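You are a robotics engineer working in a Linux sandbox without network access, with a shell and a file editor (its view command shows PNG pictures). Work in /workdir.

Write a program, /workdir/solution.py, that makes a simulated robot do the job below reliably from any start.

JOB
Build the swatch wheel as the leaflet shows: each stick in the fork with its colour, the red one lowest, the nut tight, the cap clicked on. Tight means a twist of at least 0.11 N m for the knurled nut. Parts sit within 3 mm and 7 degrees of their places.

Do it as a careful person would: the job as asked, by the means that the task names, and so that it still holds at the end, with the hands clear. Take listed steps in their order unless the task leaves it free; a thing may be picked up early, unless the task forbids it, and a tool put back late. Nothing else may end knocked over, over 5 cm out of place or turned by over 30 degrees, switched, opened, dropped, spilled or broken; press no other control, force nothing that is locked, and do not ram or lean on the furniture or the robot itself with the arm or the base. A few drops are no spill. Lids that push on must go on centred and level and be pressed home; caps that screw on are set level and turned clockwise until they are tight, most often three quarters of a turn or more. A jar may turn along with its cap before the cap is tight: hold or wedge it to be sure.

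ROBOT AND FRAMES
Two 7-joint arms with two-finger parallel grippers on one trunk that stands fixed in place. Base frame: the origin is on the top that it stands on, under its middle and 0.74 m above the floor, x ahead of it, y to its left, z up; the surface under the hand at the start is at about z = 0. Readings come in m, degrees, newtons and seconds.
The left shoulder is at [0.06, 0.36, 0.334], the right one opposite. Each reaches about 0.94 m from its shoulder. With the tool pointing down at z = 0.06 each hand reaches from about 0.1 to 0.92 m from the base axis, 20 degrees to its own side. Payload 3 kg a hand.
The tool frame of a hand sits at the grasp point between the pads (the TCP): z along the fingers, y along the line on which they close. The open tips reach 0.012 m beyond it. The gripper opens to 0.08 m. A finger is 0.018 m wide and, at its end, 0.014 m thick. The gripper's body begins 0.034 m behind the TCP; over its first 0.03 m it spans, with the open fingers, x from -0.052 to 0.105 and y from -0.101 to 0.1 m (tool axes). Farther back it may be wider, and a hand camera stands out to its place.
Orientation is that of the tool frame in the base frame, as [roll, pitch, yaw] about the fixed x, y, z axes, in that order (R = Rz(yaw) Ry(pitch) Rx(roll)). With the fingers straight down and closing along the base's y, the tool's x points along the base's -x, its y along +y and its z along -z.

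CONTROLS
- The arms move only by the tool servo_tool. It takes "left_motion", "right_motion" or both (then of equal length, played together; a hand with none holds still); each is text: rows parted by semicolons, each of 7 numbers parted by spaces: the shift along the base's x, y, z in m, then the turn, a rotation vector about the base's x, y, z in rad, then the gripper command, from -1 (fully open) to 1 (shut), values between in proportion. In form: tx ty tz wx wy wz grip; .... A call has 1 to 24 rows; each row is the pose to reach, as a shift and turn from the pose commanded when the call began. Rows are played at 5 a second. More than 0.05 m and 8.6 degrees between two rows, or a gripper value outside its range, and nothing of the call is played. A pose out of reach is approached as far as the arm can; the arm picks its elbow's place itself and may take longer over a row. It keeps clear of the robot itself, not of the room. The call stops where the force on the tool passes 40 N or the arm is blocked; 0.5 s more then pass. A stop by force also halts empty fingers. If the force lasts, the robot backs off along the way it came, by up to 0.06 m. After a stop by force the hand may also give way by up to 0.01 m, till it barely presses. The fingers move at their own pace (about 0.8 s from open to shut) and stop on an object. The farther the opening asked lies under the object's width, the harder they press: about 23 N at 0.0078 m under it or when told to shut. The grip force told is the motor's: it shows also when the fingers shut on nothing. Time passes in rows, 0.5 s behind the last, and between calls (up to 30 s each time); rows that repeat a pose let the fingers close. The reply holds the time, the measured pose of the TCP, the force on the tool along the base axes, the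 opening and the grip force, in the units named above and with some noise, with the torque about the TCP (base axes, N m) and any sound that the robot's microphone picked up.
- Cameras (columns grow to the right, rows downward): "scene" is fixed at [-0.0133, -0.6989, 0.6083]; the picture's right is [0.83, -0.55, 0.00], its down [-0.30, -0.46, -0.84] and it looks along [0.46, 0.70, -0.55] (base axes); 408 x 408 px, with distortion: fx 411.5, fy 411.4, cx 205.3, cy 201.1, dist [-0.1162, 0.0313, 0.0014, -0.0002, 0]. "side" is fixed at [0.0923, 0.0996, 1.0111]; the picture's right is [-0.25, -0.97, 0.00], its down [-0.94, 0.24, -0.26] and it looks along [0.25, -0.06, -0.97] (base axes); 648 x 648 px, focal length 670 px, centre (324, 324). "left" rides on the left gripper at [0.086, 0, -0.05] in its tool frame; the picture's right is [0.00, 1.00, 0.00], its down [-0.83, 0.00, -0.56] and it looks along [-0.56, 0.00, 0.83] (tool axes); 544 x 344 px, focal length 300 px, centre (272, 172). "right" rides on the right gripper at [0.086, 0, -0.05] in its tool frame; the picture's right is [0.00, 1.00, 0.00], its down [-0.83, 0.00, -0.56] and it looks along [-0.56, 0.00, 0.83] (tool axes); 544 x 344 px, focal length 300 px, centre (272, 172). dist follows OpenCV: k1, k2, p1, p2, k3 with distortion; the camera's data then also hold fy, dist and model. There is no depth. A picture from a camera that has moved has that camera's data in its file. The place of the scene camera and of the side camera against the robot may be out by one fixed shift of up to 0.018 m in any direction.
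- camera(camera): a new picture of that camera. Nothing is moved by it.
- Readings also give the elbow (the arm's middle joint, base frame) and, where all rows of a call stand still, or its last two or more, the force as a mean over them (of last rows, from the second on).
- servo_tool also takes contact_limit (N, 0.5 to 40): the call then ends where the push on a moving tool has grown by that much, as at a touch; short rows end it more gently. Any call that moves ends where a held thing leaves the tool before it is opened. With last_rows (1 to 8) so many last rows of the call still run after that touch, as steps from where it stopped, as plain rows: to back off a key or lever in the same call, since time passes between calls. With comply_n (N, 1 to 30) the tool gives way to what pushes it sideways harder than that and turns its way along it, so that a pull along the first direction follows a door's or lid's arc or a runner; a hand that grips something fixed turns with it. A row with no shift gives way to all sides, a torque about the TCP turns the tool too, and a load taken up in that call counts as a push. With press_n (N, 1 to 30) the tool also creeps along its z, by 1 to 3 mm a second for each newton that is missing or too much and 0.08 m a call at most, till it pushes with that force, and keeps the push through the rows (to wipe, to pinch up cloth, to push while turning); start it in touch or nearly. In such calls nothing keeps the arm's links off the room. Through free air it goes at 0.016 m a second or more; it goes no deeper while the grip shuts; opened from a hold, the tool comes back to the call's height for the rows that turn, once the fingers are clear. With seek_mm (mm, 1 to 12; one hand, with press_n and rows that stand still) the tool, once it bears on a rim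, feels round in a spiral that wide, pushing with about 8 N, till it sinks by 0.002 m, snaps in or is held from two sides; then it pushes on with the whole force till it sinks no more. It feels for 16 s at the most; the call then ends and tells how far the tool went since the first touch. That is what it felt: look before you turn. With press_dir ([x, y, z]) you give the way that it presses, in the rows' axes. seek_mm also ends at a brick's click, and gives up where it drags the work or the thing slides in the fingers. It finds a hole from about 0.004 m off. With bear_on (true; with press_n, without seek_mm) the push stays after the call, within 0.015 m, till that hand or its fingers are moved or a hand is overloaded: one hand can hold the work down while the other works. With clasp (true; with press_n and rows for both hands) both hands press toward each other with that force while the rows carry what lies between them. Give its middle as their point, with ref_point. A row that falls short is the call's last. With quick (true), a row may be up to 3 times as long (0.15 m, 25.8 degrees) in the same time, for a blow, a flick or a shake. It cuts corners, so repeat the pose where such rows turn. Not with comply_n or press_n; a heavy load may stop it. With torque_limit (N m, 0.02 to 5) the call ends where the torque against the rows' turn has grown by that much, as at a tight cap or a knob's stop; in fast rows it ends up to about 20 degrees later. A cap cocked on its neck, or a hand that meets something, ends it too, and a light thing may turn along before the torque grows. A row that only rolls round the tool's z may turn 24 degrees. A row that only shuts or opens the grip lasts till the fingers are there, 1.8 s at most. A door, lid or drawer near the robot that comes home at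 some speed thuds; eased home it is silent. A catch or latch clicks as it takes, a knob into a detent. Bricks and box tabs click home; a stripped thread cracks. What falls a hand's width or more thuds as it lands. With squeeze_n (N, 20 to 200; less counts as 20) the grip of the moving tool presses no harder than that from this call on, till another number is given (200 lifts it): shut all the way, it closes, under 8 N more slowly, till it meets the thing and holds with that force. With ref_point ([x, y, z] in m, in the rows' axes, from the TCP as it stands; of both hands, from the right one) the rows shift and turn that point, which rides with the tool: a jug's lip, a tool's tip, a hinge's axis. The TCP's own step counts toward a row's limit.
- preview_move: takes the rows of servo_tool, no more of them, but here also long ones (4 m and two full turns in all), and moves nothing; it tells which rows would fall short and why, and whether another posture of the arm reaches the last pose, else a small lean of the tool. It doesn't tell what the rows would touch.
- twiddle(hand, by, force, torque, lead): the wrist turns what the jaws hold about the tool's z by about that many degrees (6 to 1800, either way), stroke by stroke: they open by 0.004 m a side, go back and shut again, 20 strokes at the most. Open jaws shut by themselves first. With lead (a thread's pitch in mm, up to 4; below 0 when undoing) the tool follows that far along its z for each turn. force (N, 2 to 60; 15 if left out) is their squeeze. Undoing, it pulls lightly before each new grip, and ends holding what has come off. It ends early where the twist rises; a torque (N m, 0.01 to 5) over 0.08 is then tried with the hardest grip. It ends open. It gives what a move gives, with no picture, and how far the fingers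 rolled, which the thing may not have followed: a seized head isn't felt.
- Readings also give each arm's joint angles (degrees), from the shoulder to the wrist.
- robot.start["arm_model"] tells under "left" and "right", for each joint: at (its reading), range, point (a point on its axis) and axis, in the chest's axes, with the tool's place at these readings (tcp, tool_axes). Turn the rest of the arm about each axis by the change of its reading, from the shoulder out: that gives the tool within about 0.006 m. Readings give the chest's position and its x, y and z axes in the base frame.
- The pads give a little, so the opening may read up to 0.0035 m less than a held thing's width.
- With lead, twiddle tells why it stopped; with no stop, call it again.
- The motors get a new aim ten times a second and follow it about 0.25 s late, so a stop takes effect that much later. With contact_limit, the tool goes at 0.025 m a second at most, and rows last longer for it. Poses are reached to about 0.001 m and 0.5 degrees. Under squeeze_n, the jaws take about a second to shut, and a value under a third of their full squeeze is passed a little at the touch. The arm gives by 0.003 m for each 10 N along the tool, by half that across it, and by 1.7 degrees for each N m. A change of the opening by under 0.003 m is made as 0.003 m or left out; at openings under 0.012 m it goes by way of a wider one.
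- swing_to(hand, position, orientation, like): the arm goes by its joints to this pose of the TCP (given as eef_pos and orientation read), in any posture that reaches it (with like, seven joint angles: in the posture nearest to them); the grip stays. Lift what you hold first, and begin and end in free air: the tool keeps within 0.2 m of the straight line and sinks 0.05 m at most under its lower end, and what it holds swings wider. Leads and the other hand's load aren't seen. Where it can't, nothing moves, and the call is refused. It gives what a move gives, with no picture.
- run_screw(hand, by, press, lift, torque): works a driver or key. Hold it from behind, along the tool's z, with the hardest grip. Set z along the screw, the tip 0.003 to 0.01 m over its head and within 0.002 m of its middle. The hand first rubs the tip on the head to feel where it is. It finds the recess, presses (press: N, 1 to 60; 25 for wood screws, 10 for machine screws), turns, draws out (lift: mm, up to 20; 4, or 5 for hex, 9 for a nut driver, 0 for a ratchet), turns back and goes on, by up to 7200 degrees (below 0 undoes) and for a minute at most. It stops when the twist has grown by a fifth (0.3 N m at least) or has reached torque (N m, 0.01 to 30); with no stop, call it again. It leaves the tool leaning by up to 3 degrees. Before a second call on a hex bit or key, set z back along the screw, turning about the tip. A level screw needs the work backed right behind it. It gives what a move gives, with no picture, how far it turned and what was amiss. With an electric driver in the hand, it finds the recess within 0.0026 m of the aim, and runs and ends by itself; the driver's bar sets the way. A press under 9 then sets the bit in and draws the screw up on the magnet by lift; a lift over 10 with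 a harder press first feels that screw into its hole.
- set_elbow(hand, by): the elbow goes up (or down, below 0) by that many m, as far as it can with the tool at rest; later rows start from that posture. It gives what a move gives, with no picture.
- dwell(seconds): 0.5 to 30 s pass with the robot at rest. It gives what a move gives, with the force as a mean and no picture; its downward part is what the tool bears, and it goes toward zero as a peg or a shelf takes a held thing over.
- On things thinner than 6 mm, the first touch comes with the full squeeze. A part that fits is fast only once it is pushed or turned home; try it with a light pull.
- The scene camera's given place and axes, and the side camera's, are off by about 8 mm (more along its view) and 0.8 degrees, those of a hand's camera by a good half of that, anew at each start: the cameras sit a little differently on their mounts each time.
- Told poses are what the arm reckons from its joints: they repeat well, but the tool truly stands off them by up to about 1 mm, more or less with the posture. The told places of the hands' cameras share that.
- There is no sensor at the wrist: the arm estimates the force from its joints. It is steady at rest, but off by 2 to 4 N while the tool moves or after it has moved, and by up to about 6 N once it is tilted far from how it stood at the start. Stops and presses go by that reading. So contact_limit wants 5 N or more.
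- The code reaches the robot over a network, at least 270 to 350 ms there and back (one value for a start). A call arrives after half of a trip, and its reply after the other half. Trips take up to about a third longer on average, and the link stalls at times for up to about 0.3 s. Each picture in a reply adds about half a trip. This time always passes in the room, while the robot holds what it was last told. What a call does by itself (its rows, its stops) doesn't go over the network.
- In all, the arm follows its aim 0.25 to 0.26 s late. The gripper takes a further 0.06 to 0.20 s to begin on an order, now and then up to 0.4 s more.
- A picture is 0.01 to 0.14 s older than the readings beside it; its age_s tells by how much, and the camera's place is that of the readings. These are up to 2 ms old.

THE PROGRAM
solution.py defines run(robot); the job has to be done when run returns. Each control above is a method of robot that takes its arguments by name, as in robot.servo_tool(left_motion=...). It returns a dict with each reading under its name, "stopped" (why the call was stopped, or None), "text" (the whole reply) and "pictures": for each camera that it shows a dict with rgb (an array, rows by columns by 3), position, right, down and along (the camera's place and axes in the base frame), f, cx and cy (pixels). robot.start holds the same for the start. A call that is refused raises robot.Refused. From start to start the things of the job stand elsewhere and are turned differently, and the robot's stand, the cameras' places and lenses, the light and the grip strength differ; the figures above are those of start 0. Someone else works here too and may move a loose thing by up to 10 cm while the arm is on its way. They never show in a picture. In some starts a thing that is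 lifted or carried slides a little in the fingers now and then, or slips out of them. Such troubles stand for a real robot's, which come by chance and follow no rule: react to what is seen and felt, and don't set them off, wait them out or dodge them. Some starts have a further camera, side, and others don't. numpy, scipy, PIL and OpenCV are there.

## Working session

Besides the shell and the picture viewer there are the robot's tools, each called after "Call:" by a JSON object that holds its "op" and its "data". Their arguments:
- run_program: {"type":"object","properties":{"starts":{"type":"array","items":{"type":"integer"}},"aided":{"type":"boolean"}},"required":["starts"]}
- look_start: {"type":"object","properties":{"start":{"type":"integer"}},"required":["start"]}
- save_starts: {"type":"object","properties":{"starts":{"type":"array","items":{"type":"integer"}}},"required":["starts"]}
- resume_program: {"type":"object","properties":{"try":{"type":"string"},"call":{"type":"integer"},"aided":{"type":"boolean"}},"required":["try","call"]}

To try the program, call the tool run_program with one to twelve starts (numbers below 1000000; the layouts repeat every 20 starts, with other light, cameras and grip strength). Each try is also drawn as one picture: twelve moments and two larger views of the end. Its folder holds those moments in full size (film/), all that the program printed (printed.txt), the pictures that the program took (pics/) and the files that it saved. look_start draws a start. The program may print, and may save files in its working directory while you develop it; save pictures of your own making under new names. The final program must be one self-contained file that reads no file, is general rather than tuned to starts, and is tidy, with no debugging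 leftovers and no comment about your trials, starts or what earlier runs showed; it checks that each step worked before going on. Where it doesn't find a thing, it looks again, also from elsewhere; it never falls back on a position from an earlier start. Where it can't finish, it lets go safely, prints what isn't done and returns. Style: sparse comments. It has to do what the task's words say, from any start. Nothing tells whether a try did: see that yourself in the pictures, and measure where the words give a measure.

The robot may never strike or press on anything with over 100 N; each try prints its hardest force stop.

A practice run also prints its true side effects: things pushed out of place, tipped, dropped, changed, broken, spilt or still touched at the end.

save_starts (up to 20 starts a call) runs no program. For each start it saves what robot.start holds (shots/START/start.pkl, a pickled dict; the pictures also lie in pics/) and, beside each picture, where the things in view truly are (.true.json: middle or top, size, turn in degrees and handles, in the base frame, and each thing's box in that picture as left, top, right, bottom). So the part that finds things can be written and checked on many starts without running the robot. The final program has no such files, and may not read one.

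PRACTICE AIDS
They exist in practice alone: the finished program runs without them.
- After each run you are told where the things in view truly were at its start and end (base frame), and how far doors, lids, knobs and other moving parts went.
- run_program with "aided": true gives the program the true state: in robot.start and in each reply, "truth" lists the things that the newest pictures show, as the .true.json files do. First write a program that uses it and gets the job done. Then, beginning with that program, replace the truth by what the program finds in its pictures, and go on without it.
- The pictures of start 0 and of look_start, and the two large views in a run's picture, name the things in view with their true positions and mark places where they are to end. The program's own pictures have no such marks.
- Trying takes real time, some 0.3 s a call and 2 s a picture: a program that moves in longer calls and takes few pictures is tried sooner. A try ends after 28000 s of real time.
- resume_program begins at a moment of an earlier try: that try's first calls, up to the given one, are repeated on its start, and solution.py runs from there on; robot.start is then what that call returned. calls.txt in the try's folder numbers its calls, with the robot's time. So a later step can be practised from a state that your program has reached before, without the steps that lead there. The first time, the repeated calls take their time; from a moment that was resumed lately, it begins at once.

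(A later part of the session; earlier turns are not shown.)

```bash
cd /workdir; cat src/3_things.py
```

```text
def fork_yaw(k):
    return -k * FORK_STEP


def seat(k):
    """The place of stick k in the base's frame, whose x points at the red fork."""
    return placed((0, 0, FIRST_LEVEL + k * STICK_T), fork_yaw(k))


DOTS = np.array([apply(turn('z', fork_yaw(k)), (DOT_CIRCLE, 0, PLATE_TOP)) for k in range(13)])


def behind_stick(points, eye, stick, half_width=0.009):
    P, e = apply(inv(stick), points), apply(inv(stick), eye)
    hit = P + (e - P) * (P[:, 2] / (P[:, 2] - e[2]))[:, None]
    return (P[:, 2] < 0) & (abs(hit[:, 1]) < half_width) & (hit[:, 0] > -0.01) & (hit[:, 0] < TIP_END)


def behind_forks(points, eye):
    heights = np.arange(0.0, 0.05, 0.002)
    P = points[:, None] + (eye - points)[:, None] * (heights[:, None] / (eye - points)[:, None, 2:])
    steps = -np.degrees(np.arctan2(P[..., 1], P[..., 0])) / FORK_STEP
    radius = length(P[..., :2])
    return ((abs(radius - FORK_R) < 0.0042) & (abs(steps - steps.round()) < 0.35) &
            (P[..., 2] < FIRST_LEVEL + 0.0105 + steps.round() % 13 * STICK_T)).any(1)


def base_outline(eye, sticks=()):
    """In the base's frame, less what the forks and these sticks hide."""
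    rows = np.vstack([rim(PLATE_R, 0.0006, 0.01, eye, -1, 160)] +
                     [circle(DOT_R, PLATE_TOP, 1, 28, dot[:2]) for dot in DOTS])
    hidden = behind_forks(rows[:, :3], eye)
    for stick in sticks:
        hidden |= behind_stick(rows[:, :3], eye, stick)
    return rows[~hidden]


def fit_base(view, guess, sticks=(), loose=False):
    """The base's pose from its rim and dots. With loose, the camera's place is in doubt too."""
    spread = (0.01, 0.01, 0.01, 0.7, 0.7, 4) if loose else (0.005, 0.005, 0.001, 0.03, 0.03, 3)
    return fit_outline([view], partial(base_outline, sticks=sticks), guess, spread, (8, 5, 3, 2, 1.5))


def find_base_near(view, guess, sticks=(), loose=False, reach=0.024):
    """First its place, by the rim alone, then its turn."""
    eye = view.eye_in(guess)
    for span in (reach, reach / 8):
        poses = [shift(*step) @ guess for step in grid(*[np.linspace(-span, span, 41)] * 2, [0])]
        blur = max(1, span / 25 * view.focal[0] / length(eye))
        guess = poses[outline_scores(view, rim(PLATE_R, 0.0006, 0.01, eye, -1, 160), poses, blur).argmax()]
    fits = [fit_base(view, guess @ turn('z', yaw), sticks, loose) for yaw in (0, -3, 3, -6, 6, -9, 9)]
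    return max(fits, key=lambda f: f[1] - 0.003 * abs(wrap(yaw_of(f[0]) - yaw_of(guess))))


def disc_mean(image, outer, inner=0.0, weights=None):
    n = int(np.ceil(outer))
    r = np.hypot(*np.mgrid[-n:n + 1, -n:n + 1])
    kernel = ((r <= outer) & (r >= inner)).astype(np.float32)
    kernel /= kernel.sum()
    if weights is None:
        return cv2.filter2D(image, -1, kernel)
    return cv2.filter2D(image * weights, -1, kernel) / np.maximum(cv2.filter2D(weights, -1, kernel), 0.02)


def peaks_of(score, floor, radius, most):
    score, found = score.copy(), []
    while len(found) < most and score.max() > floor:
        i, j = np.unravel_index(score.argmax(), score.shape)
        found.append((i, j))
        cv2.circle(score, (int(j), int(i)), int(radius), float(floor) - 1, -1)
    return found


def find_base(view):
    """The base anywhere in the picture: a dark plate with the ring of coloured dots."""
    cell = 0.003
    points, rgb, seen = view.plan(PLATE_TOP, cell)
    light, seen = np.log(rgb.mean(-1) + 10), seen.astype(np.float32)
    score = (disc_mean(light, 0.11 / cell, 0.094 / cell, seen) - disc_mean(light, 0.086 / cell, 0, seen))
    score *= disc_mean(seen, 0.088 / cell) > 0.6
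    wanted = np.log(np.array(list(COLOURS.values())) + 0.05)
    wanted -= wanted.mean(0)
    spots, yaws = DOTS * [1.03, 1.03, 1], range(0, 360, 3)
    rings = np.array([apply(turn('z', yaw), spots) for yaw in yaws])
    best = 0.5, None
    for i, j in peaks_of(score, 0.15, 0.08 / cell, 3):
        middle = points[i, j] * [1, 1, 0]
        centres = middle + grid(*[np.arange(-0.015, 0.016, 0.003)] * 2, [0])
        colours, shown = view.colours(centres[:, None, None] + rings, 1.0)
        shown &= [~behind_forks(spots, view.eye_in(placed(middle, yaw))) for yaw in yaws]
        got = np.log(colours + 10)
        got = (got - (got * shown[..., None]).sum(2, keepdims=True) /
               np.maximum(shown.sum(2), 1)[..., None, None]) * shown[..., None]
        match = (got * wanted).sum((2, 3)) / np.sqrt((got ** 2).sum((2, 3)) * (wanted ** 2).sum() + 1e-6)
        c, a = np.unravel_index(match.argmax(), match.shape)
        if match[c, a] > best[0]:
            best = match[c, a], placed(centres[c], yaws[a])
    if best[1] is None:
        return None
    base, share = fit_base(view, best[1], loose=True)
    return base if share > 0.6 else None


def stick_outline(eye):
    """In the stick's frame: the origin is in the hole, x runs toward the coloured tip."""
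    half = STICK_T / 2 - 0.0002
    ring = rim(RING_R, -half, half, eye, 1, 44)
    rows = [ring[ring[:, 0] < 0.003], rim(HOLE_R, -half, half, eye, -1, 24, bore=True)]
    for side in (-1, 1):
        z = -half if side * eye[1] > STICK_W / 2 else half
        rows.append(grid(np.arange(0.008, 0.08, 0.004), [side * STICK_W / 2], [z], [-side], [0], [0], [1]))
    oval = circle(1.0, 0.001, 0, 28)
    oval[:, :2] = oval[:, :2] * [0.019, 0.0072] + [TIP_END - 0.019, 0]
    oval[:, 4] *= 0.0072 / 0.019
    return np.vstack(rows + [oval[oval[:, 0] > 0.088]])


def ring_outline(eye):
    """The ring end of a stick in the hand, whose shadow may make it darker than what lies below."""
    rows = stick_outline(eye)
    return rows[rows[:, 0] < 0.03] * [1, 1, 1, 1, 1, 1, 0]


def tip_colour(view, stick):
    """The tip's colour against the shaft's white, or None where it is out of sight."""
    tip, seen = view.colours(apply(stick, grid(np.arange(0.092, 0.111, 0.002), (-0.002, 0, 0.002), [0.002])))
    shaft, shown = view.colours(apply(stick, grid(np.arange(0.01, 0.08, 0.002), (-0.002, 0, 0.002), [0.001])))
    if seen.mean() < 0.5 or shown.mean() < 0.3:
        return None
    return np.median(tip[seen], 0) / np.percentile(shaft[shown], 65, axis=0)


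def colour_gaps(colour):
    step = np.log((colour + 0.15) / (np.array(list(COLOURS.values())) + 0.15))
    return length(step - 0.4 * step.mean(1, keepdims=True))


def find_ridges(view):
    """Long white strips in the picture: a point of each, on the racks' level, and its heading."""
    cell = 0.0015
    points, rgb, seen = view.plan(RACK_LEVEL, cell)
    white = np.log(rgb.min(-1) + 20).astype(np.float32)
    white = np.where(seen, white, np.median(white[seen]))
    u, v = np.mgrid[-26:27, -26:27] * cell
    score, angle = np.zeros_like(white), np.zeros_like(white)
    for yaw in range(0, 180, 6):
        c, s = np.cos(np.radians(yaw)), np.sin(np.radians(yaw))
        band = np.clip((0.004 - abs(v * c - u * s)) / cell, 0, 1) * (abs(u * c + v * s) < 0.036)
        mean = cv2.filter2D(white, -1, (band / band.sum()).astype(np.float32))
        flanks = [cv2.warpAffine(mean, np.array([[1, 0, d * c], [0, 1, -d * s]]), mean.shape[::-1],
                                 borderMode=cv2.BORDER_REPLICATE) for d in (-0.011 / cell, 0.011 / cell)]
        ridge = mean - np.maximum(*flanks)
        angle[ridge > score] = yaw
        score = np.maximum(score, ridge)
    return [(points[i, j], angle[i, j]) for i, j in peaks_of(score * seen, 0.06, 0.015 / cell, 70)]


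def find_sticks(view, levels=(RACK_LEVEL,), known=(), least=0.78):
    """Sticks that seem to lie at one of these levels, but the known ones: (pose, tip colour, share met)."""
    slides = np.array([turn('z', a) @ shift(x) for x in np.arange(-0.08, -0.005, 0.001) for a in (-2, 0, 2)])
    found = []
    for point, heading in find_ridges(view):
        below, trials = view.at_level(point, -0.01)[None], []
        if any(behind_stick(below, view.eye, T, 0.005)[0] for T in list(known) + [f[0] for f in found if f[2] > 0.78]):
            continue
        for level, yaw in itertools.product(levels, (heading, heading + 180)):
            line = placed(view.at_level(point, level), yaw)
            scores = outline_scores(view, stick_outline(view.eye_in(line)), line @ slides)
            trials.append((scores.max(), line @ slides[scores.argmax()]))
        best, guess = max(trials, key=lambda t: t[0])
        if best > 0.3:
            spread = (0.003, 0.003, 0.0007 if len(levels) == 1 else 0.008, 0.3, 0.5, 3)
            stick, share = fit_outline([view], stick_outline, guess, spread, (3, 3, 2, 1.5))
            colour = tip_colour(view, stick)
            if share > least and colour is not None:
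                found.append((stick, colour, share))
    return found


def locate_stick(views, guess):
    """Settles the height and slope of a stick that the first view shows at guess: (pose, share met)."""
    poses, levels = [], np.arange(0.001, 0.085, 0.002)
    for ring_level, tip_level in grid(levels, levels):
        ring = views[0].at_level(guess[:3, 3], ring_level)
        x, y, z = way = views[0].at_level(apply(guess, (0.1, 0, 0)), tip_level) - ring
        if abs(length(way) - 0.1) < 0.008:
            poses.append(placed(ring, np.degrees(np.arctan2(y, x))) @ spin((0, -np.arcsin(z / length(way)), 0)))
    if not poses:
        return guess, 0.0
    scores = sum(outline_scores(view, stick_outline(view.eye_in(guess)), poses, 1.5) for view in views)
    T, share = fit_outline(views, stick_outline, poses[scores.argmax()], (0.003, 0.003, 0.003, 2, 3, 3), (6, 4, 3, 2, 1.5))
    for level in (TABLE_LEVEL, RACK_LEVEL):
        if abs(apply(T, [(0, 0, 0), (0.08, 0, 0)])[:, 2] - level).max() < 0.0013:
            T = placed((*T[:2, 3], level), yaw_of(T))
    return T, share


def part_outline(kind, eye, bore=True):
    """In the part's frame: the origin is in the middle of its underside, z runs along its bore."""
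    rows, (radius, height) = [silhouette(PROFILES[kind], eye)], PROFILES[kind][-1]
    if kind != 'cap' and eye[2] > height + 0.3 * length(eye):
        top = circle(radius - 0.0001, height, count=48)
        rows.append(top[((eye - top[:, :3])[:, :2] * top[:, :2]).sum(1) > 0.002 * radius])
        if bore:
            rows.append(circle(0.0027, height - (0 if kind == 'nut' else 0.0006), -1, 24))
    return np.vstack(rows)


def middle_of(name, T):
    return apply(T, STICK_MIDDLE if name in COLOURS else (0, 0, HEIGHT[name] / 2))


def points_of(name):
    """Points round a thing, in its own frame."""
    if name in COLOURS:
        return grid(np.linspace(-RING_R, TIP_END, 12), (-0.006, 0.006), [-STICK_T / 2])
    return np.vstack([circle(radius, z, count=12)[:, :3] for radius, z in PROFILES[name]])


def lying(kind, point, yaw):
    """The pose of a part on its side, with its top toward yaw."""
    return placed((point[0], point[1], RADIUS[kind]), yaw) @ turn('y', 90) @ shift(z=-HEIGHT[kind] / 2)


def is_upright(T):
    return T[2, 2] > 0.8


def at_rest(name, T):
    """How a thing will lie once it is let go at T, just over the top."""
    if name in COLOURS:
        return placed((*T[:2, 3], TABLE_LEVEL), yaw_of(T))
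    if is_upright(T):
        return shift(*T[:2, 3])
    return lying(name, middle_of(name, T), np.degrees(np.arctan2(T[1, 2], T[0, 2])))


def find_blobs(view):
    """Small things alone on the top: their places, and the logarithm of their colour against it."""
    cell = 0.0015
    points, rgb, seen = view.plan(0.009, cell)
    log = np.log(rgb + 5)
    soft = cv2.GaussianBlur(log, (0, 0), 1.2)
    ring = np.array([np.roll(soft, (round(i), round(j)), (0, 1)) for i, j in circle(0.022 / cell, 0, count=12)[:, :2]])
    around = np.median(ring, 0)
    uneven = np.sort(length(ring - around), 0)[7]
    tint = around - np.log(TABLE_TINT)
    step = disc_mean(log, 0.007 / cell) - around
    light = step.mean(-1)
    score = length(step - light[..., None]) + 0.3 * abs(light)
    score *= ((uneven < 0.3) & (tint.std(-1) < 0.075) & (tint.mean(-1) > np.median(log[seen]) - 0.75) &
              (disc_mean(seen.astype(np.float32), 0.013 / cell) > 0.99))
    return [(points[i, j], step[i, j]) for i, j in peaks_of(score, 0.08, 0.02 / cell, 25)]


def kinds_by_colour(step):
    red, yellow, light = step[0] - step[1], step[1] - step[2], step.mean()
    if red < -0.1:
        return ['cap'] if yellow > 0.1 and light < -0.1 else []
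    if red > 0.3 and abs(yellow) < 0.17:
        return ['washer']
    if red > 0.2 and yellow > 0.3:
        return ['nut']
    if 0.04 < red < 0.3 and 0.02 < yellow < 0.6:
        return ['collar', 'nut'] if light > 0 else ['collar'] if yellow < 0.25 else []
    return []


def stances_of(kind, point):
    """How a part may rest at this point of the top."""
    return [shift(point[0], point[1])] + [lying(kind, point, yaw) for yaw in range(0, 360, 10 if kind == 'cap' else 20)]


def locate_part(view, kind, stances, reach=0.006):
    """Fits a part near the best of these poses on the top: (quality, pose), the best first."""
    pixel = length(view.eye - stances[0][:3, 3]) / view.focal[0]
    offsets = grid(*[np.arange(-reach, reach + 0.001, 0.0012)] * 2, [0])
    trials, fits = [], []
    for stance in stances:
        poses = np.repeat(stance[None], len(offsets), 0)
        poses[:, :3, 3] += offsets
        scores = outline_scores(view, part_outline(kind, view.eye_in(stance)), poses, max(0.8, 0.0005 / pixel))
        trials.append((scores.max() + upright_bonus(kind, stance), poses[scores.argmax()]))
    for _, guess in sorted(trials, key=lambda t: -t[0]):
        if len(fits) < 3 and all(guess[:3, 2] @ T[:3, 2] < 0.8 for _, T in fits):
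            spread = (0.002, 0.002, 0.0003, 0.1, 0.1, 0.1) if is_upright(guess) else (0.0003, 0.002, 0.002, 8, 0.2, 0.1)
            reaches = np.maximum(np.array([0.0015, 0.001, 0.0007, 0]) / pixel, 1.5)
            T, share = fit_outline([view], partial(part_outline, kind), guess, spread, reaches)
            fits.append(((share + outline_scores(view, part_outline(kind, view.eye_in(T)), [T])[0]) / 2, T))
    return sorted(fits, key=lambda f: -f[0] - upright_bonus(kind, f[1]))


def upright_bonus(kind, T):
    return 0.1 * (kind != 'cap' and is_upright(T))


def find_parts(view, is_free):
    """Small parts in the picture, where is_free(point) holds: (quality, pose, kind)."""
    found = []
    for point, step in find_blobs(view):
        fits = [locate_part(view, kind, stances_of(kind, point))[0] + (kind,)
                for kind in kinds_by_colour(step) if is_free(point)]
        found += sorted(fits, key=lambda f: f[0] + upright_bonus(f[2], f[1]))[-1:]
    return found


def part_on_pin(view, kind, base):
    """How high a part sits on the pin, and the share of its outline that was met."""
    outline_from = partial(part_outline, kind, bore=False)
    poses = [base @ shift(z=z) for z in np.arange(HOME_LEVEL[kind] - 0.002, PIN_TOP + 0.002, 0.0005)]
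    scores = [outline_scores(view, outline_from(view.eye_in(T)), [T])[0] for T in poses]
    T, share = fit_outline([view], outline_from, poses[np.argmax(scores)], (0.0003, 0.0003, 0.002, 0.1, 0.1, 0.1))
    return (inv(base) @ T)[2, 3], share


def stick_in_fork(view, k, base):
    """Whether stick k lies in its fork. Its ring may still hang on the pin: the washer takes it down."""
    place = base @ seat(k)
    lifts = grid(np.arange(0, 0.04, 0.0015), np.arange(0, 0.016, 0.0015), (-1.4, -0.7, 0, 0.7, 1.4))
    poses = [place @ placed((0, 0, ring), yaw) @ spin((0, (ring - fork) / FORK_R, 0)) for ring, fork, yaw in lifts]
    scores = outline_scores(view, stick_outline(view.eye_in(place)), poses)
    home, tint = scores[lifts[:, 1] < 0.005].max(), tip_colour(view, place)
    dbg('seated', lifts[scores.argmax()] * [1e3, 1e3, 1], None if tint is None else colour_gaps(tint)[k], home, scores.max())
    return home > max(0.37 if tint is not None and colour_gaps(tint)[k] < 0.7 else 0.5, scores.max() - 0.05)


def find_leaflet(views, base):
    """The middle of the leaflet's lower edge, with x pointing to its back."""
    across, back = np.arange(-0.55, 0.55, 0.004), np.arange(0.08, 0.4, 0.002)
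    best = 0.12, None
    for yaw in range(-36, 37, 2):
        frame = placed(base[:3, 3], yaw)
        points = apply(frame, grid(back, across, [0.0])).reshape(len(back), len(across), 3)
        total, count = 0, 1e-3
        for view in views:
            rgb, seen = view.colours(points, 0.8)
            log = np.log(rgb + 10)
            paper = np.clip((log[..., 0] - log[..., 2] + 0.17) / 0.15, -1, 1)
            paper[log[..., 0] - log[..., 2] > 0.25] = -0.5
            total, count = total + paper * seen, count + seen
        paper = (total / count).astype(np.float32)
        band = cv2.blur(paper, (1, 5))
        edge = np.minimum(np.roll(band, -3, 0), -np.roll(band, 3, 0))
        score = cv2.blur(edge, (int(LEAFLET_W / 0.004), 1), borderType=cv2.BORDER_CONSTANT)[5:-5]
        i, j = np.unravel_index(score.argmax(), score.shape)
        if score[i, j] > best[0]:
            best = score[i, j], frame @ shift(back[i + 5], across[j], -base[2, 3])
    return best[1]
```

```bash
cd /workdir; cat src/4_arm.py
```

```text
FINGER_POINTS = 22
PALM = np.vstack([grid((-0.018, 0, 0.018), np.linspace(-0.1, 0.1, 15), [-0.035]),
                  grid((-0.03, 0.03), np.linspace(-0.1, 0.1, 9), (-0.06, -0.08, -0.1)),
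                  grid([-0.052], (-0.02, 0, 0.02), (-0.043, -0.063, -0.083)),
                  grid([0.09], (-0.02, 0, 0.02), [-0.046]), grid([0.105], (-0.02, 0, 0.02), [-0.068]),
                  grid((0.05, 0.072), (-0.02, 0.02), [-0.06])])


def fingertips(opening):
    across = opening / 2 + np.array([0, 0.007, 0.014])
    return grid((-0.009, 0, 0.009), np.r_[across, -across], [FINGER_TIP])


def hand_body(T, opening, load=None):
    """Spheres (centre, radius) that outline the hand; the first FINGER_POINTS are its fingers."""
    knuckles = grid((-0.011, 0.011), (-opening / 2 - 0.024, opening / 2 + 0.024), [-0.015])
    points = np.vstack([fingertips(opening), knuckles, PALM] + ([] if load is None else [load]))
    return np.vstack([np.c_[apply(T, points), np.zeros(len(points))],
                      np.c_[apply(T, grid([0], [0], (-0.13, -0.2, -0.25))), np.full(3, 0.052)]])


def above(T, rise=0.1):
    """A tool pose drawn back from T, upward and the way that the hand leans."""
    return shift(*(-0.9 * rise * T[:2, 2]), rise) @ T


def lowest(T, points):
    return apply(T, points)[:, 2].min()


def box_gap(P, poses, low, high):
    """How far each point is from the nearest of some like boxes that stand at these poses."""
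    T = inv(np.array(list(poses) + [shift(z=-9)]))
    local = P @ T[:, :3, :3].transpose(0, 2, 1) + T[:, None, :3, 3]
    return np.maximum(low - local, local - high).max(2).min(0)


class Arm:
    """One arm: its readings, its kinematics, its moves and its camera."""

    def __init__(self, robot, side):
        self.robot, self.side = robot, side
        self.outward = 1 if side == 'left' else -1
        model, chest = robot.start['arm_model'][side], np.array(robot.start['chest position'])
        self.zero, self.limits = np.array(model['at'], float), np.array(model['range'], float)
        self.pivots, self.axes = model['point'] + chest, np.array(model['axis'], float)
        self.axes /= length(self.axes)[:, None]
        self.rest = shift(*(model['tcp'] + chest))
        self.rest[:3, :3] = Rotation.from_matrix(np.transpose(model['tool_axes'])).as_matrix()
        self.shoulder, self.heard_click = self.pivots[0], False
        self.read(robot.start)
        self.aim, self.opening = self.pose.copy(), 0.08
        picture = robot.start['pictures'][side]
        camera = shift(*picture['position'])
        camera[:3, :3] = Rotation.from_matrix(np.c_[picture['right'], picture['down'], picture['along']]).as_matrix()
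        self.mount = inv(self.pose) @ camera
        self.gains, self.finger_margin = np.ones(3, np.float32), 60
        self.holds, self.held, self.grasp = None, None, None
        self.home = placed((0.28, 0.42 * self.outward, 0.7), -45 * self.outward) @ pointing_down()
        self.home_joints = self.postures(self.home)[0][0]
        self.home_body = self.body(self.home_joints, 0.08)

    def read(self, reply):
        key = self.side + '_'
        self.pose = shift(*reply[key + 'eef_pos'])
        self.pose[:3, :3] = Rotation.from_euler('xyz', reply[key + 'orientation'], degrees=True).as_matrix()
        self.joints = np.array(reply[key + 'joint angles'], float)
        self.width = reply[key + 'gripper_width']
        self.heard_click |= any(sound in str(reply.get('heard')) for sound in ('snap', 'click'))
        dbg(' ', self.side[0], self.pose[:3, 3] * 1e3, 'w', self.width, 'F', np.array(reply[key + 'contact_force']), 'q', self.joints, reply.get('stopped') or '')
        return reply

    def forward(self, joints):
        T, pivots, axes = np.eye(4), [], []
        for axis, point, angle in zip(self.axes, self.pivots, np.radians(joints - self.zero)):
            pivots.append(T[:3, :3] @ point + T[:3, 3])
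            axes.append(T[:3, :3] @ axis)
            S = spin(axis * angle)
            S[:3, 3] = point - S[:3, :3] @ point
            T = T @ S
        return T @ self.rest, np.array(pivots), np.array(axes)

    def solve(self, T, joints):
        """The easiest posture for T near these joints, and its strain; None if T is out of reach."""
        low, high = self.limits.T
        room = np.array([20, 15, 20, 10, 20, 18, 14])
        ease = np.array([0, 0, 1 / 50, 0, 1 / 80, 0, 0])
        q = np.clip(joints, low + 2, high - 2)
        for _ in range(40):
            now, pivots, axes = self.forward(q)
            miss = np.r_[(T[:3, 3] - now[:3, 3]) * 5000, cv2.Rodrigues(T[:3, :3] @ now[:3, :3].T)[0][:, 0] * 1500]
            J = np.radians(np.c_[np.cross(axes, now[:3, 3] - pivots) * 5000, axes * 1500].T)
            excess = (q - np.clip(q, low + room, high - room)) / room * 2.5
            firm = (excess != 0) / room * 2.5
            step = np.linalg.solve(J.T @ J + np.diag(ease ** 2 + firm ** 2 + 2e-4),
                                   J.T @ miss - ease ** 2 * q - firm * excess)
            q = q + step / max(1, abs(step).max() / 20)
            if abs(step).max() < 0.05:
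                break
        if length(miss) > 5 or (q < low + 2.5).any() or (q > high - 2.5).any():
            return None
        return q, float(((ease * q) ** 2).sum() + (excess ** 2).sum())

    def postures(self, T):
        """Elbow-up postures for T, the easiest first."""
        wrist = apply(T, (0, 0, -0.2)) - self.shoulder
        seed = np.array([np.degrees(np.arctan2(wrist[1], wrist[0])) * self.axes[0, 2], 0, 0, 130, 0, 50, 0])
        now, _, axes = self.forward(seed)
        heading = T[:3, 0] - T[2, 0] * T[:3, 2] / T[2, 2] if abs(T[2, 2]) > 0.3 else T[:3, 0]
        roll = (np.degrees(np.arctan2(heading[1], heading[0])) - yaw_of(now)) * np.sign(axes[6, 2])
        middle = self.limits[6].mean()
        roll = middle + wrap(roll - middle)
        found = []
        for swivel, laps in itertools.product((0, -50, 50), (0, -np.sign(roll - middle))):
            if abs(roll + 360 * laps - middle) < 225 and not (found and found[0][1] < 0.5):
                result = self.solve(T, seed + [-swivel, 0, swivel, 0, 0, 0, roll + 360 * laps])
                if result and all(abs(result[0] - q).max() > 10 for q, _ in found):
                    found.append(result)
        return sorted(found, key=lambda f: f[1])

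    def body(self, joints, opening, load=None):
        """Spheres (centre, radius) that outline the arm from the elbow on, and what it holds."""
        T, pivots, axes = self.forward(joints)
        forearm = np.vstack([np.linspace(pivots[3], pivots[5], 5), pivots[5] - 0.07 * axes[5]])
        return np.vstack([hand_body(T, opening, load), np.c_[forearm, np.full(6, 0.07)]])

    @property
    def load(self):
        return None if self.holds is None else apply(self.held, points_of(self.holds))

    def move(self, T=None, opening=None, step=0.04, rest=1, **options):
        """A straight move. Gives the reason if it was stopped."""
        T = self.aim if T is None else T
        self.opening = self.opening if opening is None else opening
        grip = 1 - self.opening / 0.04
        while True:
            way, roll = T[:3, 3] - self.aim[:3, 3], rotvec(T @ inv(self.aim))
            count = int(max(1, np.ceil(length(way) / step), np.ceil(np.degrees(length(roll)) / 8)))
            parts = [k / count for k in range(1, min(count, 24 - rest) + 1)]
            rows = [np.r_[way * f, roll * f, grip] for f in parts + parts[-1:] * rest]
            motion = '; '.join(' '.join('%.6f' % v for v in row) for row in rows)
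            stopped = self.read(self.robot.servo_tool(**{self.side + '_motion': motion}, **options))['stopped']
            self.aim[:3, :3] = spin(rows[-1][3:6])[:3, :3] @ self.aim[:3, :3]
            self.aim[:3, 3] += rows[-1][:3]
            if stopped or 'press_n' in options or length(self.aim[:3, 3] - self.pose[:3, 3]) > 0.004:
                self.aim = self.pose.copy()
                return stopped or (None if 'press_n' in options else 'fell short')
            if parts[-1] == 1:
                return None

    def go_on(self, T, **options):
        """A straight move that has to arrive."""
        stopped = self.move(T, **options)
        if stopped:
            raise Trouble('the %s hand did not get through: %s' % (self.side, stopped))

    def rise(self):
        if self.aim[2, 3] < 0.1:
            self.move(above(self.aim, 0.12 - self.aim[2, 3]))

    def swings(self, start, end):
        """Cuts a way by the joints into swings in which the tool keeps near a straight line."""
        path = np.array([self.forward(q)[0][:3, 3] for q in np.linspace(start, end, 9)])
        if length(path - np.linspace(path[0], path[-1], 9)).max() < 0.12 and path[:, 2].min() > path[::8, 2].min() - 0.02:
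            return [end]
        return self.swings(start, (start + end) / 2) + self.swings((start + end) / 2, end)

    def swing(self, T, joints):
        angles = Rotation.from_matrix(T[:3, :3]).as_euler('xyz', degrees=True)
        stopped = self.read(self.robot.swing_to(hand=self.side, position=T[:3, 3].tolist(),
                                                orientation=angles.tolist(), like=joints.tolist()))['stopped']
        self.aim = (self.pose if stopped else T).copy()
        if stopped:
            raise Trouble('the %s arm was stopped on its way: %s' % (self.side, stopped))

    def twiddle(self, degrees):
        """Screws on what is between the fingers. Tells whether the twist rose to TIGHT."""
        reply = self.read(self.robot.twiddle(hand=self.side, by=float(degrees), force=12, torque=TIGHT, lead=PITCH * 1e3))
        dbg('twiddle', degrees, reply.get('fingers rolled'), reply.get('strokes'))
        self.aim, self.opening = self.pose.copy(), self.width
        return 'torque asked' in (reply['stopped'] or '')

    def look(self):
        view = View(self.robot.camera(camera=self.side)['pictures'][self.side], self)
        dbg_view(view)
        return view


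class Room:
    """Where things are, and what the arms have to keep clear of."""

    def __init__(self, arms):
        self.arms = arms
        self.base, self.leaflet, self.racks, self.loose, self.stack = None, None, [], {}, 0
        self.parked, self.last, self.random = set(), arms[0], np.random.default_rng(0)

    def other(self, arm):
        return self.arms[arm is self.arms[0]]

    @property
    def seats(self):
        return [seat(k) for k in range(self.stack)]

    def placed_sticks(self):
        return [self.base @ T for T in self.seats]

    def loose_sticks(self, but=None):
        return [T for name, T in self.loose.items() if name in COLOURS and name != but]

    def leaflet_gap(self, P):
        if self.leaflet is None:
            return np.maximum(P[:, 2] - LEAFLET_H - 0.02, 0.38 - P[:, 0])
        x, y, z = apply(inv(self.leaflet), P).T
        face = (z * LEAFLET_DEPTH - x * LEAFLET_H) / np.hypot(LEAFLET_H, LEAFLET_DEPTH)
        return np.max([face, abs(y) - LEAFLET_W / 2 - 0.005, z - LEAFLET_H - 0.01], 0)

    def wheel_gap(self, P):
        x, y, z = apply(inv(self.base), P).T
        r = np.hypot(x, y)
        level = FIRST_LEVEL + np.round(-np.degrees(np.arctan2(y, x)) / FORK_STEP) % 13 * STICK_T
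        return np.min([np.maximum(r - PLATE_R, z - PLATE_TOP), np.maximum(abs(r - FORK_R) - 0.004, z - level - 0.009),
                       np.maximum(r - 0.004, z - PIN_TOP), self.sticks_gap(P, self.placed_sticks())], 0)

    @staticmethod
    def sticks_gap(P, sticks):
        return np.min([box_gap(P, sticks, (start, -side, -1), (end, side, top)) for start, end, side, top in (
            (-RING_R, RING_R, RING_R, 0.001), (0, 0.085, STICK_W / 2, 0.001), (0.085, TIP_END, 0.0075, 0.004))], 0)

    def racks_gap(self, P):
        return np.min([box_gap(P, self.racks, (-0.008, -0.028, -1), (0.095, 0.028, -0.011))] +
                      [box_gap(P, self.racks, (x - 0.005, -0.028, -1), (x + 0.005, 0.028, -0.001)) for x in RAILS], 0)

    def things_gap(self, P, but=None):
        """The room round all that lies on the top, but one thing."""
        gaps = [self.racks_gap(P), self.sticks_gap(P, self.loose_sticks(but))]
        for kind, T in self.loose.items():
            if kind in PROFILES and kind != but:
                middle = middle_of(kind, T)
                gaps.append(np.maximum(length(P[:, :2] - middle[:2]) - 0.015, P[:, 2] - middle[2] - 0.011))
        return np.min(gaps if self.base is None else gaps + [self.wheel_gap(P)], 0)

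    def robot_gap(self, arm, spheres, swinging=False):
        """The room round the post in the middle and round the stands of both arms."""
        x, y, z, radius = spheres.T
        gaps = [np.max([x - 0.078, abs(y) - 0.028, abs(z - 0.09) - 0.017], 0) - 0.004,
                np.hypot(x + 0.18 * np.clip(z - 0.11, 0, 1), y) - np.interp(z, (0.08, 0.12), (0.06, 0.045))]
        for other in self.arms:
            stand = np.interp(z, (0.02, 0.045, 0.2, 0.26), (0.09, 0.108, 0.112, 0.13))
            if other is arm:
                stand -= np.select([radius > 0.06, radius > 0], [0.078, 0.008], 0.015)
            elif swinging:
                stand += np.interp(z + radius, (0.08, 0.14), (0, 0.055))
            gaps.append(np.maximum(length(spheres[:, :2] - other.shoulder[:2]) - stand, z - 0.42))
        return np.min(gaps, 0)

    def clearance(self, arm, spheres, beside, target=None):
        """The least room left round an arm's body, beyond the margins.

        beside is the other arm's body. With a target the fingers are reaching in; without, the arm swings.
        """
        P, radius = spheres[:, :3], spheres[:, 3]
        reach = [T[:2, 3] for T in self.racks + list(self.loose.values())] + [(0, 0)]
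        walls = np.maximum((0.74, 0.62), np.max(reach, 0) + (0.1, 0.16))
        margin = np.full(len(P), 0.004 if target else 0.008)
        margin[:FINGER_POINTS] *= target is None
        gaps = [P[:, 2] - margin / 2, self.things_gap(P, target) - margin, self.leaflet_gap(P) - 0.01,
                (walls - P[:, :2]).min(1), self.robot_gap(arm, spheres, target is None),
                (length(P[:, None] - beside[:, :3]) - beside[:, 3]).min(1) - 0.04]
        return float((np.min(gaps, 0) - radius).min())

    def reach(self, arm, poses, opening, target=None):
        """The posture for the first of these poses from which all of them are in reach and clear.

        Gives it with its cost, or None.
        """
        best, beside = None, self.other(arm).home_body
        targets, hands = [None] + [target] * len(poses), [hand_body(T, opening) for T in poses]
        if any(self.clearance(arm, hand, beside, s) < 0 for hand, s in list(zip(hands, targets))[::-1]):
            return None
        tight = min((self.robot_gap(arm, hand) - hand[:, 3]).min() for hand in hands)
        extra = 100 * max(0.0, 0.02 - tight) + 5 * max(0.0, length(poses[0][:2, 3] - arm.shoulder[:2]) - 0.55)
        for first, _ in arm.postures(poses[0]):
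            q, cost = first, 0.0
            for T, s in zip(poses, targets):
                result = arm.solve(T, q)
                if not result or self.clearance(arm, arm.body(result[0], opening), beside, s) < 0:
                    break
                q, cost = result[0], max(cost, result[1])
            else:
                if best is None or cost + extra < best[1]:
                    best = first, cost + extra
        return best

    def route(self, arm, end, direct):
        """A clear way to a posture, as a list of postures; failing the direct one, by random ones between."""
        def room(q):
            body = arm.body(q, arm.opening, load)
            return min(self.clearance(arm, body, beside), body[:FINGER_POINTS, 2].min() - floor)

        def is_clear(a, b):
            count = int(abs(b - a).max() / 5) + 4
            postures, least = np.linspace(a, b, count), np.linspace(min(0, room(a)), min(0, room(b)), count) - 0.002
            return all(room(postures[i]) > least[i] for i in self.random.permutation(count))

        start, load, beside = arm.joints, arm.load, self.other(arm).body(self.other(arm).joints, 0.08)
        floor = min(0.085, *(arm.forward(q)[0][2, 3] - 0.035 for q in (start, end)))
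        if direct and is_clear(start, end):
            return [end]
        heads, tails = [], []
        for stray in np.linspace(0.2, 1.2, 500):
            via = start + self.random.random() * (end - start)
            via = via + stray * (self.random.random() * (arm.home_joints - via) + self.random.normal(0, 15, 7))
            if np.min([via - arm.limits[:, 0], arm.limits[:, 1] - via]) > 10 and room(via) > 0.005:
                head, tail = is_clear(start, via), is_clear(via, end)
                if head and tail:
                    return [via, end]
                for a, b in [(via, q) for q in tails[-8:] if head] + [(q, via) for q in heads[-8:] if tail]:
                    if is_clear(a, b):
                        return [a, b, end]
                heads, tails = heads + [via] * head, tails + [via] * tail
        raise Trouble('the %s arm finds no clear way' % arm.side)

    def travel(self, arm, T, joints):
        """Brings the tool through free air to T, in that posture."""
        for attempt in range(8):
            route = self.route(arm, joints, direct=not attempt)
            dbg('route', len(route)) if len(route) > 1 else 0
            try:
                for q in [q for leg in zip([arm.joints] + route, route) for q in arm.swings(*leg)]:
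                    arm.swing(T if q is joints else arm.forward(q)[0], q)
                return
            except arm.robot.Refused as refusal:
                dbg('refused', refusal)
                reason = refusal
        raise Trouble('the %s arm cannot swing there: %s' % (arm.side, reason))

    def park(self, arm):
        if arm not in self.parked:
            arm.rise()
            self.travel(arm, arm.home, arm.home_joints)
            self.parked.add(arm)

    def go(self, arm, T, joints=None):
        """Takes the arm to T, with the other one out of its way."""
        if joints is None:
            found = self.reach(arm, [T], arm.opening)
            if found is None:
                raise Trouble('a place is out of reach of the %s arm' % arm.side)
            joints = found[0]
        self.park(self.other(arm))
        self.parked.discard(arm)
        self.last = arm
        arm.rise()
        self.travel(arm, T, joints)
```

```bash
cd /workdir; cat src/5_look.py
```

```text
VANTAGES = [(0.33, 0.33, 30), (0.30, 0.05, 30), (0.22, 0.22, 40), (0.42, 0.36, 22), (0.25, 0.42, 36), (0.42, 0.1, 22)]
CALIBRATION_VIEWS = [(0, 29, 0.36, 0), (0, 29, 0.2, 0.04), (-20, 0, 0.18, 0), (-90, 10, 0.19, 0), (-170, 0, 0.18, 0),
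                     (-190, 20, 0.22, -0.04), (-190, 20, 0.38, 0.08)]
STRAY_LEVELS = np.linspace(-0.015, 0.05, 5)


class Lookout:
    """Finds things with the hands' cameras and notes their places in the room."""

    def __init__(self, room):
        self.room, self.arms = room, room.arms
        self.doubted = set()  # what has to be looked at again before its pose is used

    def view_from(self, arm, eye, yaw, lean):
        """A list with the view from there, or an empty one if the arm cannot get there."""
        T = turn('z', yaw) @ pointing_down(lean)
        try:
            self.room.go(arm, shift(*(eye - apply(T, arm.mount[:3, 3]))) @ T)
        except Trouble:
            dbg('view left out')
            return []
        arm.move(opening=None if arm.holds else 0.08)
        return [arm.look()]

    def overviews(self, vantages=VANTAGES):
        for (x, y, lean), arm in itertools.product(vantages, self.arms):
            yield from self.view_from(arm, np.array([x, y * arm.outward, 0.5]), 0, lean)

    def views_of(self, point, height, count, best_lean=28):
        """Views of a point from several sides, from about this height."""
        options, sides = [], []
        for arm, yaw, lean in itertools.product(self.arms, range(0, 360, 45), (28, 10, 45)):
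            T = turn('z', yaw) @ pointing_down(lean)
            axis = (T @ arm.mount)[:3, 2]
            eye = point + axis * (height - point[2]) / axis[2]
            found = self.room.reach(arm, [shift(*(eye - apply(T, arm.mount[:3, 3]))) @ T], 0.08)
            if found and found[1] < 3 and not self.hidden(point, eye):
                options.append((found[1] + abs(lean - best_lean) / 30 + 0.3 * (arm is not self.room.last), arm, eye, yaw, lean))
        for cost, arm, eye, yaw, lean in sorted(options, key=lambda o: o[0]):
            if len(sides) < count and (cost < 2 or not sides) and all(abs(wrap(yaw - side)) > 60 for side in sides):
                for view in self.view_from(arm, eye, yaw, lean):
                    sides.append(yaw)
                    yield view

    def hidden(self, point, eye):
        return self.room.leaflet is not None and self.room.leaflet_gap(np.linspace(point, eye, 60)).min() < 0.008

    def survey(self):
        room = self.room
        for arm in self.arms:
            if arm.aim[2, 3] < 0.39:
                arm.move(shift(-0.03, 0, 0.39 - arm.aim[2, 3]) @ arm.aim)
        views, more = [], self.overviews()
        for view in more:
            if not any(v.arm is view.arm for v in views):
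                cast = np.median(view.rgb.reshape(-1, 3), 0) / TABLE_TINT
                view.arm.gains = (cast.mean() / cast).astype(np.float32)
            views.append(view)
            bases = [b for b in map(find_base, views[::-1]) if b is not None] if len(views) >= 4 else []
            if bases:
                break
        else:
            raise Trouble('the base is nowhere to be seen')
        room.base = placed((*bases[0][:2, 3], 0), yaw_of(bases[0]))
        room.leaflet = find_leaflet(views, room.base)
        for arm in self.arms[::-1]:
            self.calibrate(arm, views)
        room.leaflet = find_leaflet(views, room.base)
        dbg('leaflet', room.leaflet[:3, 3], yaw_of(room.leaflet))
        self.take_stock(views, more)

    def take_stock(self, views, more):
        """Finds the sticks and the parts in these views, with more of them while any is missing."""
        def add(new):
            sightings.extend((length(v.eye - T[:3, 3]), T, colour) for v in new for T, colour, _ in find_sticks(v))
            return self.name_sticks(sightings)

        sightings = []
        far = add(views)
        self.name_parts(views)
        while len(self.room.loose) < len(PARTS):
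            view = next(more, None)
            if view is None:
                break
            views.append(view)
            far = add([view])
            self.name_parts(views)
        for _ in range(3):
            if len(far):
                far = add(self.views_of(far[length(far - far[0]) < 0.21].mean(0), 0.28, 1))
        dbg('found', len(far), *['%s %s' % (c, (T[:3, 3] * 1e3).round()) for c, T in self.room.loose.items()])

    def calibrate(self, arm, far_views):
        """Works out where the camera truly sits on the hand, from views of the base."""
        told = arm.mount

        def misses(x):
            rows = [x[:3] / 0.01, x[3:6] / 0.015, x[8:9] / 0.0002]
            for tool, base in seen:
                error = inv(placed(x[6:9], x[9])) @ tool @ nudged(told, x) @ base
                far = length(base[:3, 3]) ** 2
                rows += [error[:3, 3] / (0.0003 + far * np.array([0.003, 0.003, 0.008])),
                         rotvec(error) / (0.015, 0.015, 0.003)]
            return np.concatenate(rows)

        def close_views():
            for yaw, lean, height, aside in CALIBRATION_VIEWS:
                behind = height * np.tan(np.radians(29 - lean))
                eye = apply(placed(self.room.base[:3, 3], yaw * arm.outward), (-behind, aside * arm.outward, height))
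                yield from self.view_from(arm, eye, yaw * arm.outward, lean)

        for _ in range(3):
            seen, arm.mount = [], told
            for view in itertools.chain([v for v in far_views if v.arm is arm], close_views()):
                base = find_base(view)
                if base is None and seen:
                    base, share = find_base_near(view, self.room.base, loose=True)
                    base = base if share > 0.7 else None
                if base is not None:
                    seen.append((view.tool, inv(view.camera) @ base))
                    fit = least_squares(misses, np.r_[np.zeros(6), self.room.base[:3, 3], yaw_of(self.room.base)],
                                        loss='soft_l1', x_scale=[0.001] * 9 + [0.1])
                    arm.mount, self.room.base = nudged(told, fit.x), placed((*fit.x[6:8], 0), fit.x[9])
            if len(seen) >= 5:
                dbg('calibration', arm.side, fit.x[:9] * 1e3, '\n', fit.fun[7:].reshape(-1, 6))
                if abs(fit.fun[7:]).max() < 8:
                    arm.finger_margin = 6
                    return
            far_views = []
            self.seek_base()
        raise Trouble('the %s camera could not be calibrated' % arm.side)

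    def seek_base(self):
        room = self.room
        for view in self.overviews(VANTAGES[1:] + VANTAGES[:1]):
            base = find_base(view)
            if base is None and room.stack:
                base, share = find_base_near(view, room.base, room.seats, reach=0.105)
                base = base if share > 0.7 else None
            if base is not None:
                room.base = placed((*base[:2, 3], 0), yaw_of(base))
                self.doubted.discard('base')
                return
        raise Trouble('the base is nowhere to be seen')

    def name_sticks(self, sightings):
        """Gives each stick in the racks the colour that fits it best. Tells which were seen from afar only."""
        room, groups = self.room, []
        for distance, stick, colour in sorted(sightings, key=lambda s: s[0]):
            same = [group for group in groups if length(apply(group[1], STICK_MIDDLE) - apply(stick, STICK_MIDDLE)) < 0.014]
            if same:
                np.minimum(same[0][2], colour_gaps(colour), out=same[0][2])
            elif not self.behind_leaflet(stick[:3, 3]):
                groups.append((distance, stick, np.minimum(colour_gaps(colour), 0.6)))
        groups = [group for group in groups
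                  if any(0.02 < apart(group[1], T) < 0.07 and group[1][:3, 0] @ T[:3, 0] > 0.99 for _, T, _ in groups)]
        room.racks = [stick for _, stick, _ in groups]
        room.loose = {name: T for name, T in room.loose.items() if name in PROFILES}
        gaps = np.reshape([group[2] for group in groups], (-1, len(ORDER)))
        room.loose.update({ORDER[j]: room.racks[i] for i, j in zip(*linear_sum_assignment(gaps)) if gaps[i, j] < 0.45})
        return np.array([apply(stick, STICK_MIDDLE) for distance, stick, _ in groups if distance > 0.36])

    def behind_leaflet(self, point):
        if self.room.leaflet is None:
            return False
        x, y, _ = apply(inv(self.room.leaflet), point)
        return x > -0.005 and abs(y) < LEAFLET_W / 2 + 0.005

    def on_bare_top(self, view, point):
        room, line = self.room, np.linspace(point, view.eye, 120)
        gap = min(room.wheel_gap(line).min(), room.sticks_gap(line, room.loose_sticks()).min() - 0.002,
                  room.racks_gap(line - (0, 0, 0.006)).min())
        return (gap > 0.003 and not self.hidden(point, view.eye) and length(point[:2]) > 0.05 and
                -0.05 < point[0] < 0.72 and all(length(point[:2] - a.shoulder[:2]) > 0.095 for a in self.arms))

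    def name_parts(self, views, kinds=tuple(PROFILES)):
        found = [f for view in views for f in find_parts(view, partial(self.on_bare_top, view))]
        for kind in kinds:
            same = [(share, T) for share, T, k in found if k == kind and share > 0.45]
            votes = [sum(s ** 2 for s, U in same if length(middle_of(kind, T) - middle_of(kind, U)) < 0.01) + share
                     for share, T in same]
            if same:
                self.note(kind, same[int(np.argmax(votes))][1])

    def note(self, name, T):
        self.room.loose[name] = T
        self.doubted.discard(name)
        if name == 'cap' or (name in PROFILES and not is_upright(T)):
            self.doubted.add(name)

    def spot_stick(self, colour, view):
        """Looks for a stick among those of a picture that are not accounted for, and then at it from near by."""
        def fits(tint, slack):
            gaps = colour_gaps(tint)
            return gaps[ORDER.index(colour)] < min(0.35, gaps[room.stack:].min() + slack)

        room = self.room
        for guess, tint, _ in find_sticks(view, STRAY_LEVELS, room.placed_sticks() + room.loose_sticks(), 0.6):
            if fits(tint, 0.1) and not self.behind_leaflet(guess[:3, 3]):
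                views = [view] + list(self.views_of(middle_of(colour, guess), 0.22, 2, 10))
                T, share = locate_stick(views, guess)
                tints = [tint for tint in (tip_colour(v, T) for v in views) if tint is not None]
                dbg('spot', colour, T[:3, 3] * 1e3, T[:3, 0], T[:3, 2], share, np.array(tints))
                if len(views) > 1 and share > 0.55 and tints and fits(np.median(tints, 0), 0.03):
                    room.loose[colour] = T
                    return

    def search(self, name, point=None):
        """Looks for a thing round a point, then all over."""
        self.room.loose.pop(name, None)
        for view in itertools.chain([] if point is None else self.views_of(point, 0.3, 3), self.overviews()):
            if name in COLOURS:
                self.spot_stick(name, view)
            else:
                self.name_parts([view], [name])
            if name in self.room.loose:
                dbg('search found', name, self.room.loose[name][:3, 3] * 1e3)
                return
        raise Trouble('the %s is nowhere to be seen' % title(name))

    def examine(self, kind):
        """Settles how a part rests, from close views of several sides."""
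        views = list(self.views_of(middle_of(kind, self.room.loose[kind]), 0.14, 3))
        self.name_parts(views, [kind])
        point = middle_of(kind, self.room.loose[kind])
        guesses = [T for view in views for _, T in locate_part(view, kind, stances_of(kind, point))]
        fits = [[locate_part(view, kind, [T])[0] for view in views] for T in guesses]
        best = max(fits, key=lambda each: sum(q + upright_bonus(kind, T) for q, T in each), default=[(0, None)])
        quality, T = max(best, key=lambda f: f[0])
        dbg('examine', kind, T is None or (T[:3, 3] * 1e3, T[:3, 2]), np.array([np.mean([q for q, _ in f]) for f in fits]))
        if quality < 0.35:
            raise Trouble('the %s is not where it was' % kind)
        self.room.loose[kind] = T
        self.doubted.discard(kind)

    def sight_base(self, view, sticks=()):
        """The base as this picture shows it, behind the placed sticks and these."""
        room = self.room
        sticks = room.seats + [inv(room.base) @ T for T in sticks]
        spread, yaw = (0.003, 0.003, 0.001, 0.03, 0.03, 0.12), yaw_of(room.base)
        base, share = fit_outline([view], partial(base_outline, sticks=sticks), room.base, spread, (5, 3, 2, 1.5))
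        if share < 0.75:
            moved, moved_share = find_base_near(view, room.base, sticks)
            dbg('base moved?', share, moved_share)
            if moved_share > share + 0.12:
                base, share, yaw = moved, moved_share, yaw_of(moved)
        dbg('base', base[:3, 3] * 1e3, np.degrees(rotvec(inv(room.base) @ base)), share)
        if share < 0.5:
            self.doubted.add('base')
            raise Trouble('the base is not where it was')
        room.base = placed((*base[:2, 3], 0), yaw)
        return base

    def sight(self, view, name, reach):
        """Checks that a loose thing is within reach of where it was, and refines its pose."""
        guess = self.room.loose[name]
        if name in COLOURS:
            T, share = fit_outline([view], stick_outline, guess, (0.003, 0.003, 0.0005, 0.2, 0.2, 2), (8, 5, 3, 2, 1.5))
            dbg('stick', name, (inv(guess) @ T)[:3, 3] * 1e3, share, tip_colour(view, T))
        else:
            share, T = locate_part(view, name, [guess], reach)[0]
            dbg('part', name, T[:3, 3] * 1e3, (T - guess)[:3, 3] * 1e3, share)
        if share < (0.55 if name in COLOURS else 0.35):
            raise Trouble('the %s is not where it was' % title(name))
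        self.room.loose[name] = T

    def check_colour(self, view, colour):
        room, tint = self.room, tip_colour(view, self.room.loose[colour])
        if tint is not None:
            gaps = dict(zip(ORDER[room.stack:], colour_gaps(tint)[room.stack:]))
            seen = min(gaps, key=gaps.get)
            if gaps[colour] > gaps[seen] + 0.1:
                room.loose[seen] = room.loose.pop(colour)
                raise Trouble('the stick that was taken for %s is %s' % (colour, seen))

    def height_on_pin(self, kind, view):
        height, share = part_on_pin(view, kind, self.sight_base(view))
        dbg('on pin', kind, height * 1e3, share)
        return height if share > 0.45 else None

    def ring_is_down(self, view, doubt):
        """Whether the held stick's ring has come down with the hand, rather than being held up by the pin."""
        stick, pivot = view.tool @ view.arm.held, inv(view.arm.held)[0, 3]
        changes = grid(np.r_[-2:4, 10:30], np.arange(-3, 4) * 0.001)
        poses = [stick @ shift(pivot) @ turn('y', angle) @ shift(slide - pivot) for angle, slide in changes]
        outline = ring_outline(view.eye_in(stick))
        scores = outline_scores(view, outline[length(outline[:, :2]) > 0.004], poses)
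        dbg('tipped', changes[scores.argmax()] * (1, 1e3), scores[changes[:, 0] < 4].max(), scores[changes[:, 0] > 4].max())
        return scores[changes[:, 0] < 4].max() > scores.max() - doubt

    def sight_held(self, view):
        """Updates the pose of what the hand holds, as it may have slid or tipped. Gives the share met."""
        arm = view.arm
        name, guess = arm.holds, view.tool @ arm.held
        if name in COLOURS:
            outline_from, pads = ring_outline, apply(arm.held, (inv(arm.held)[0, 3], 0, 0))
            firm, free = (0.0003, 0.001, 0.0002, 0.5, 0.3, 1), (0.003, 0.001, 0.002, 1, 3, 1)
            slides = grid(np.arange(-20, 21) * 0.001, (-0.002, 0, 0.002), np.arange(-24, 25, 1.5))
        else:
            outline_from, pads = partial(part_outline, name), middle_of(name, arm.held)
            firm, free = (0.0003, 0.0005, 0.0002, 0.1, 0.2, 0.01), (0.002, 0.0005, 0.002, 0.3, 5, 0.01)
            slides = grid(np.arange(-14, 15) * 0.0006, np.arange(-3, 8) * 0.001, np.arange(-24, 25, 6))
        outline = outline_from(view.eye_in(guess))
        outline = outline[view.colours(apply(guess, outline[:, :3]))[1]]
        poses = [view.tool @ shift(*(pads + (x, 0, z))) @ turn('y', a) @ shift(*-pads) @ arm.held for x, z, a in slides]
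        scores = outline_scores(view, outline, poses) - 0.05 * length(slides / (0.02, 0.008, 24))
        kept, kept_share = fit_outline([view], outline_from, guess, firm)
        moved, moved_share = fit_outline([view], outline_from, poses[scores.argmax()], free)
        pixels = abs(view.project(apply(moved, outline[:, :3])) - view.project(apply(guess, outline[:, :3])))[:, 1].mean()
        slid = moved_share > max(0.55, kept_share + (-0.05 if pixels > 2.5 else 0.18))
        dbg('held', name, *[v for U, s in ((kept, kept_share), (moved, moved_share)) for v in ((inv(guess) @ U)[:3, 3] * 1e3, np.degrees(rotvec(inv(guess) @ U)), s)], pixels, 'SLID' * int(slid))
        T, share = (moved, moved_share) if slid else (kept, kept_share)
        if share > 0.35:
            arm.held = inv(view.tool) @ T
        return share
```

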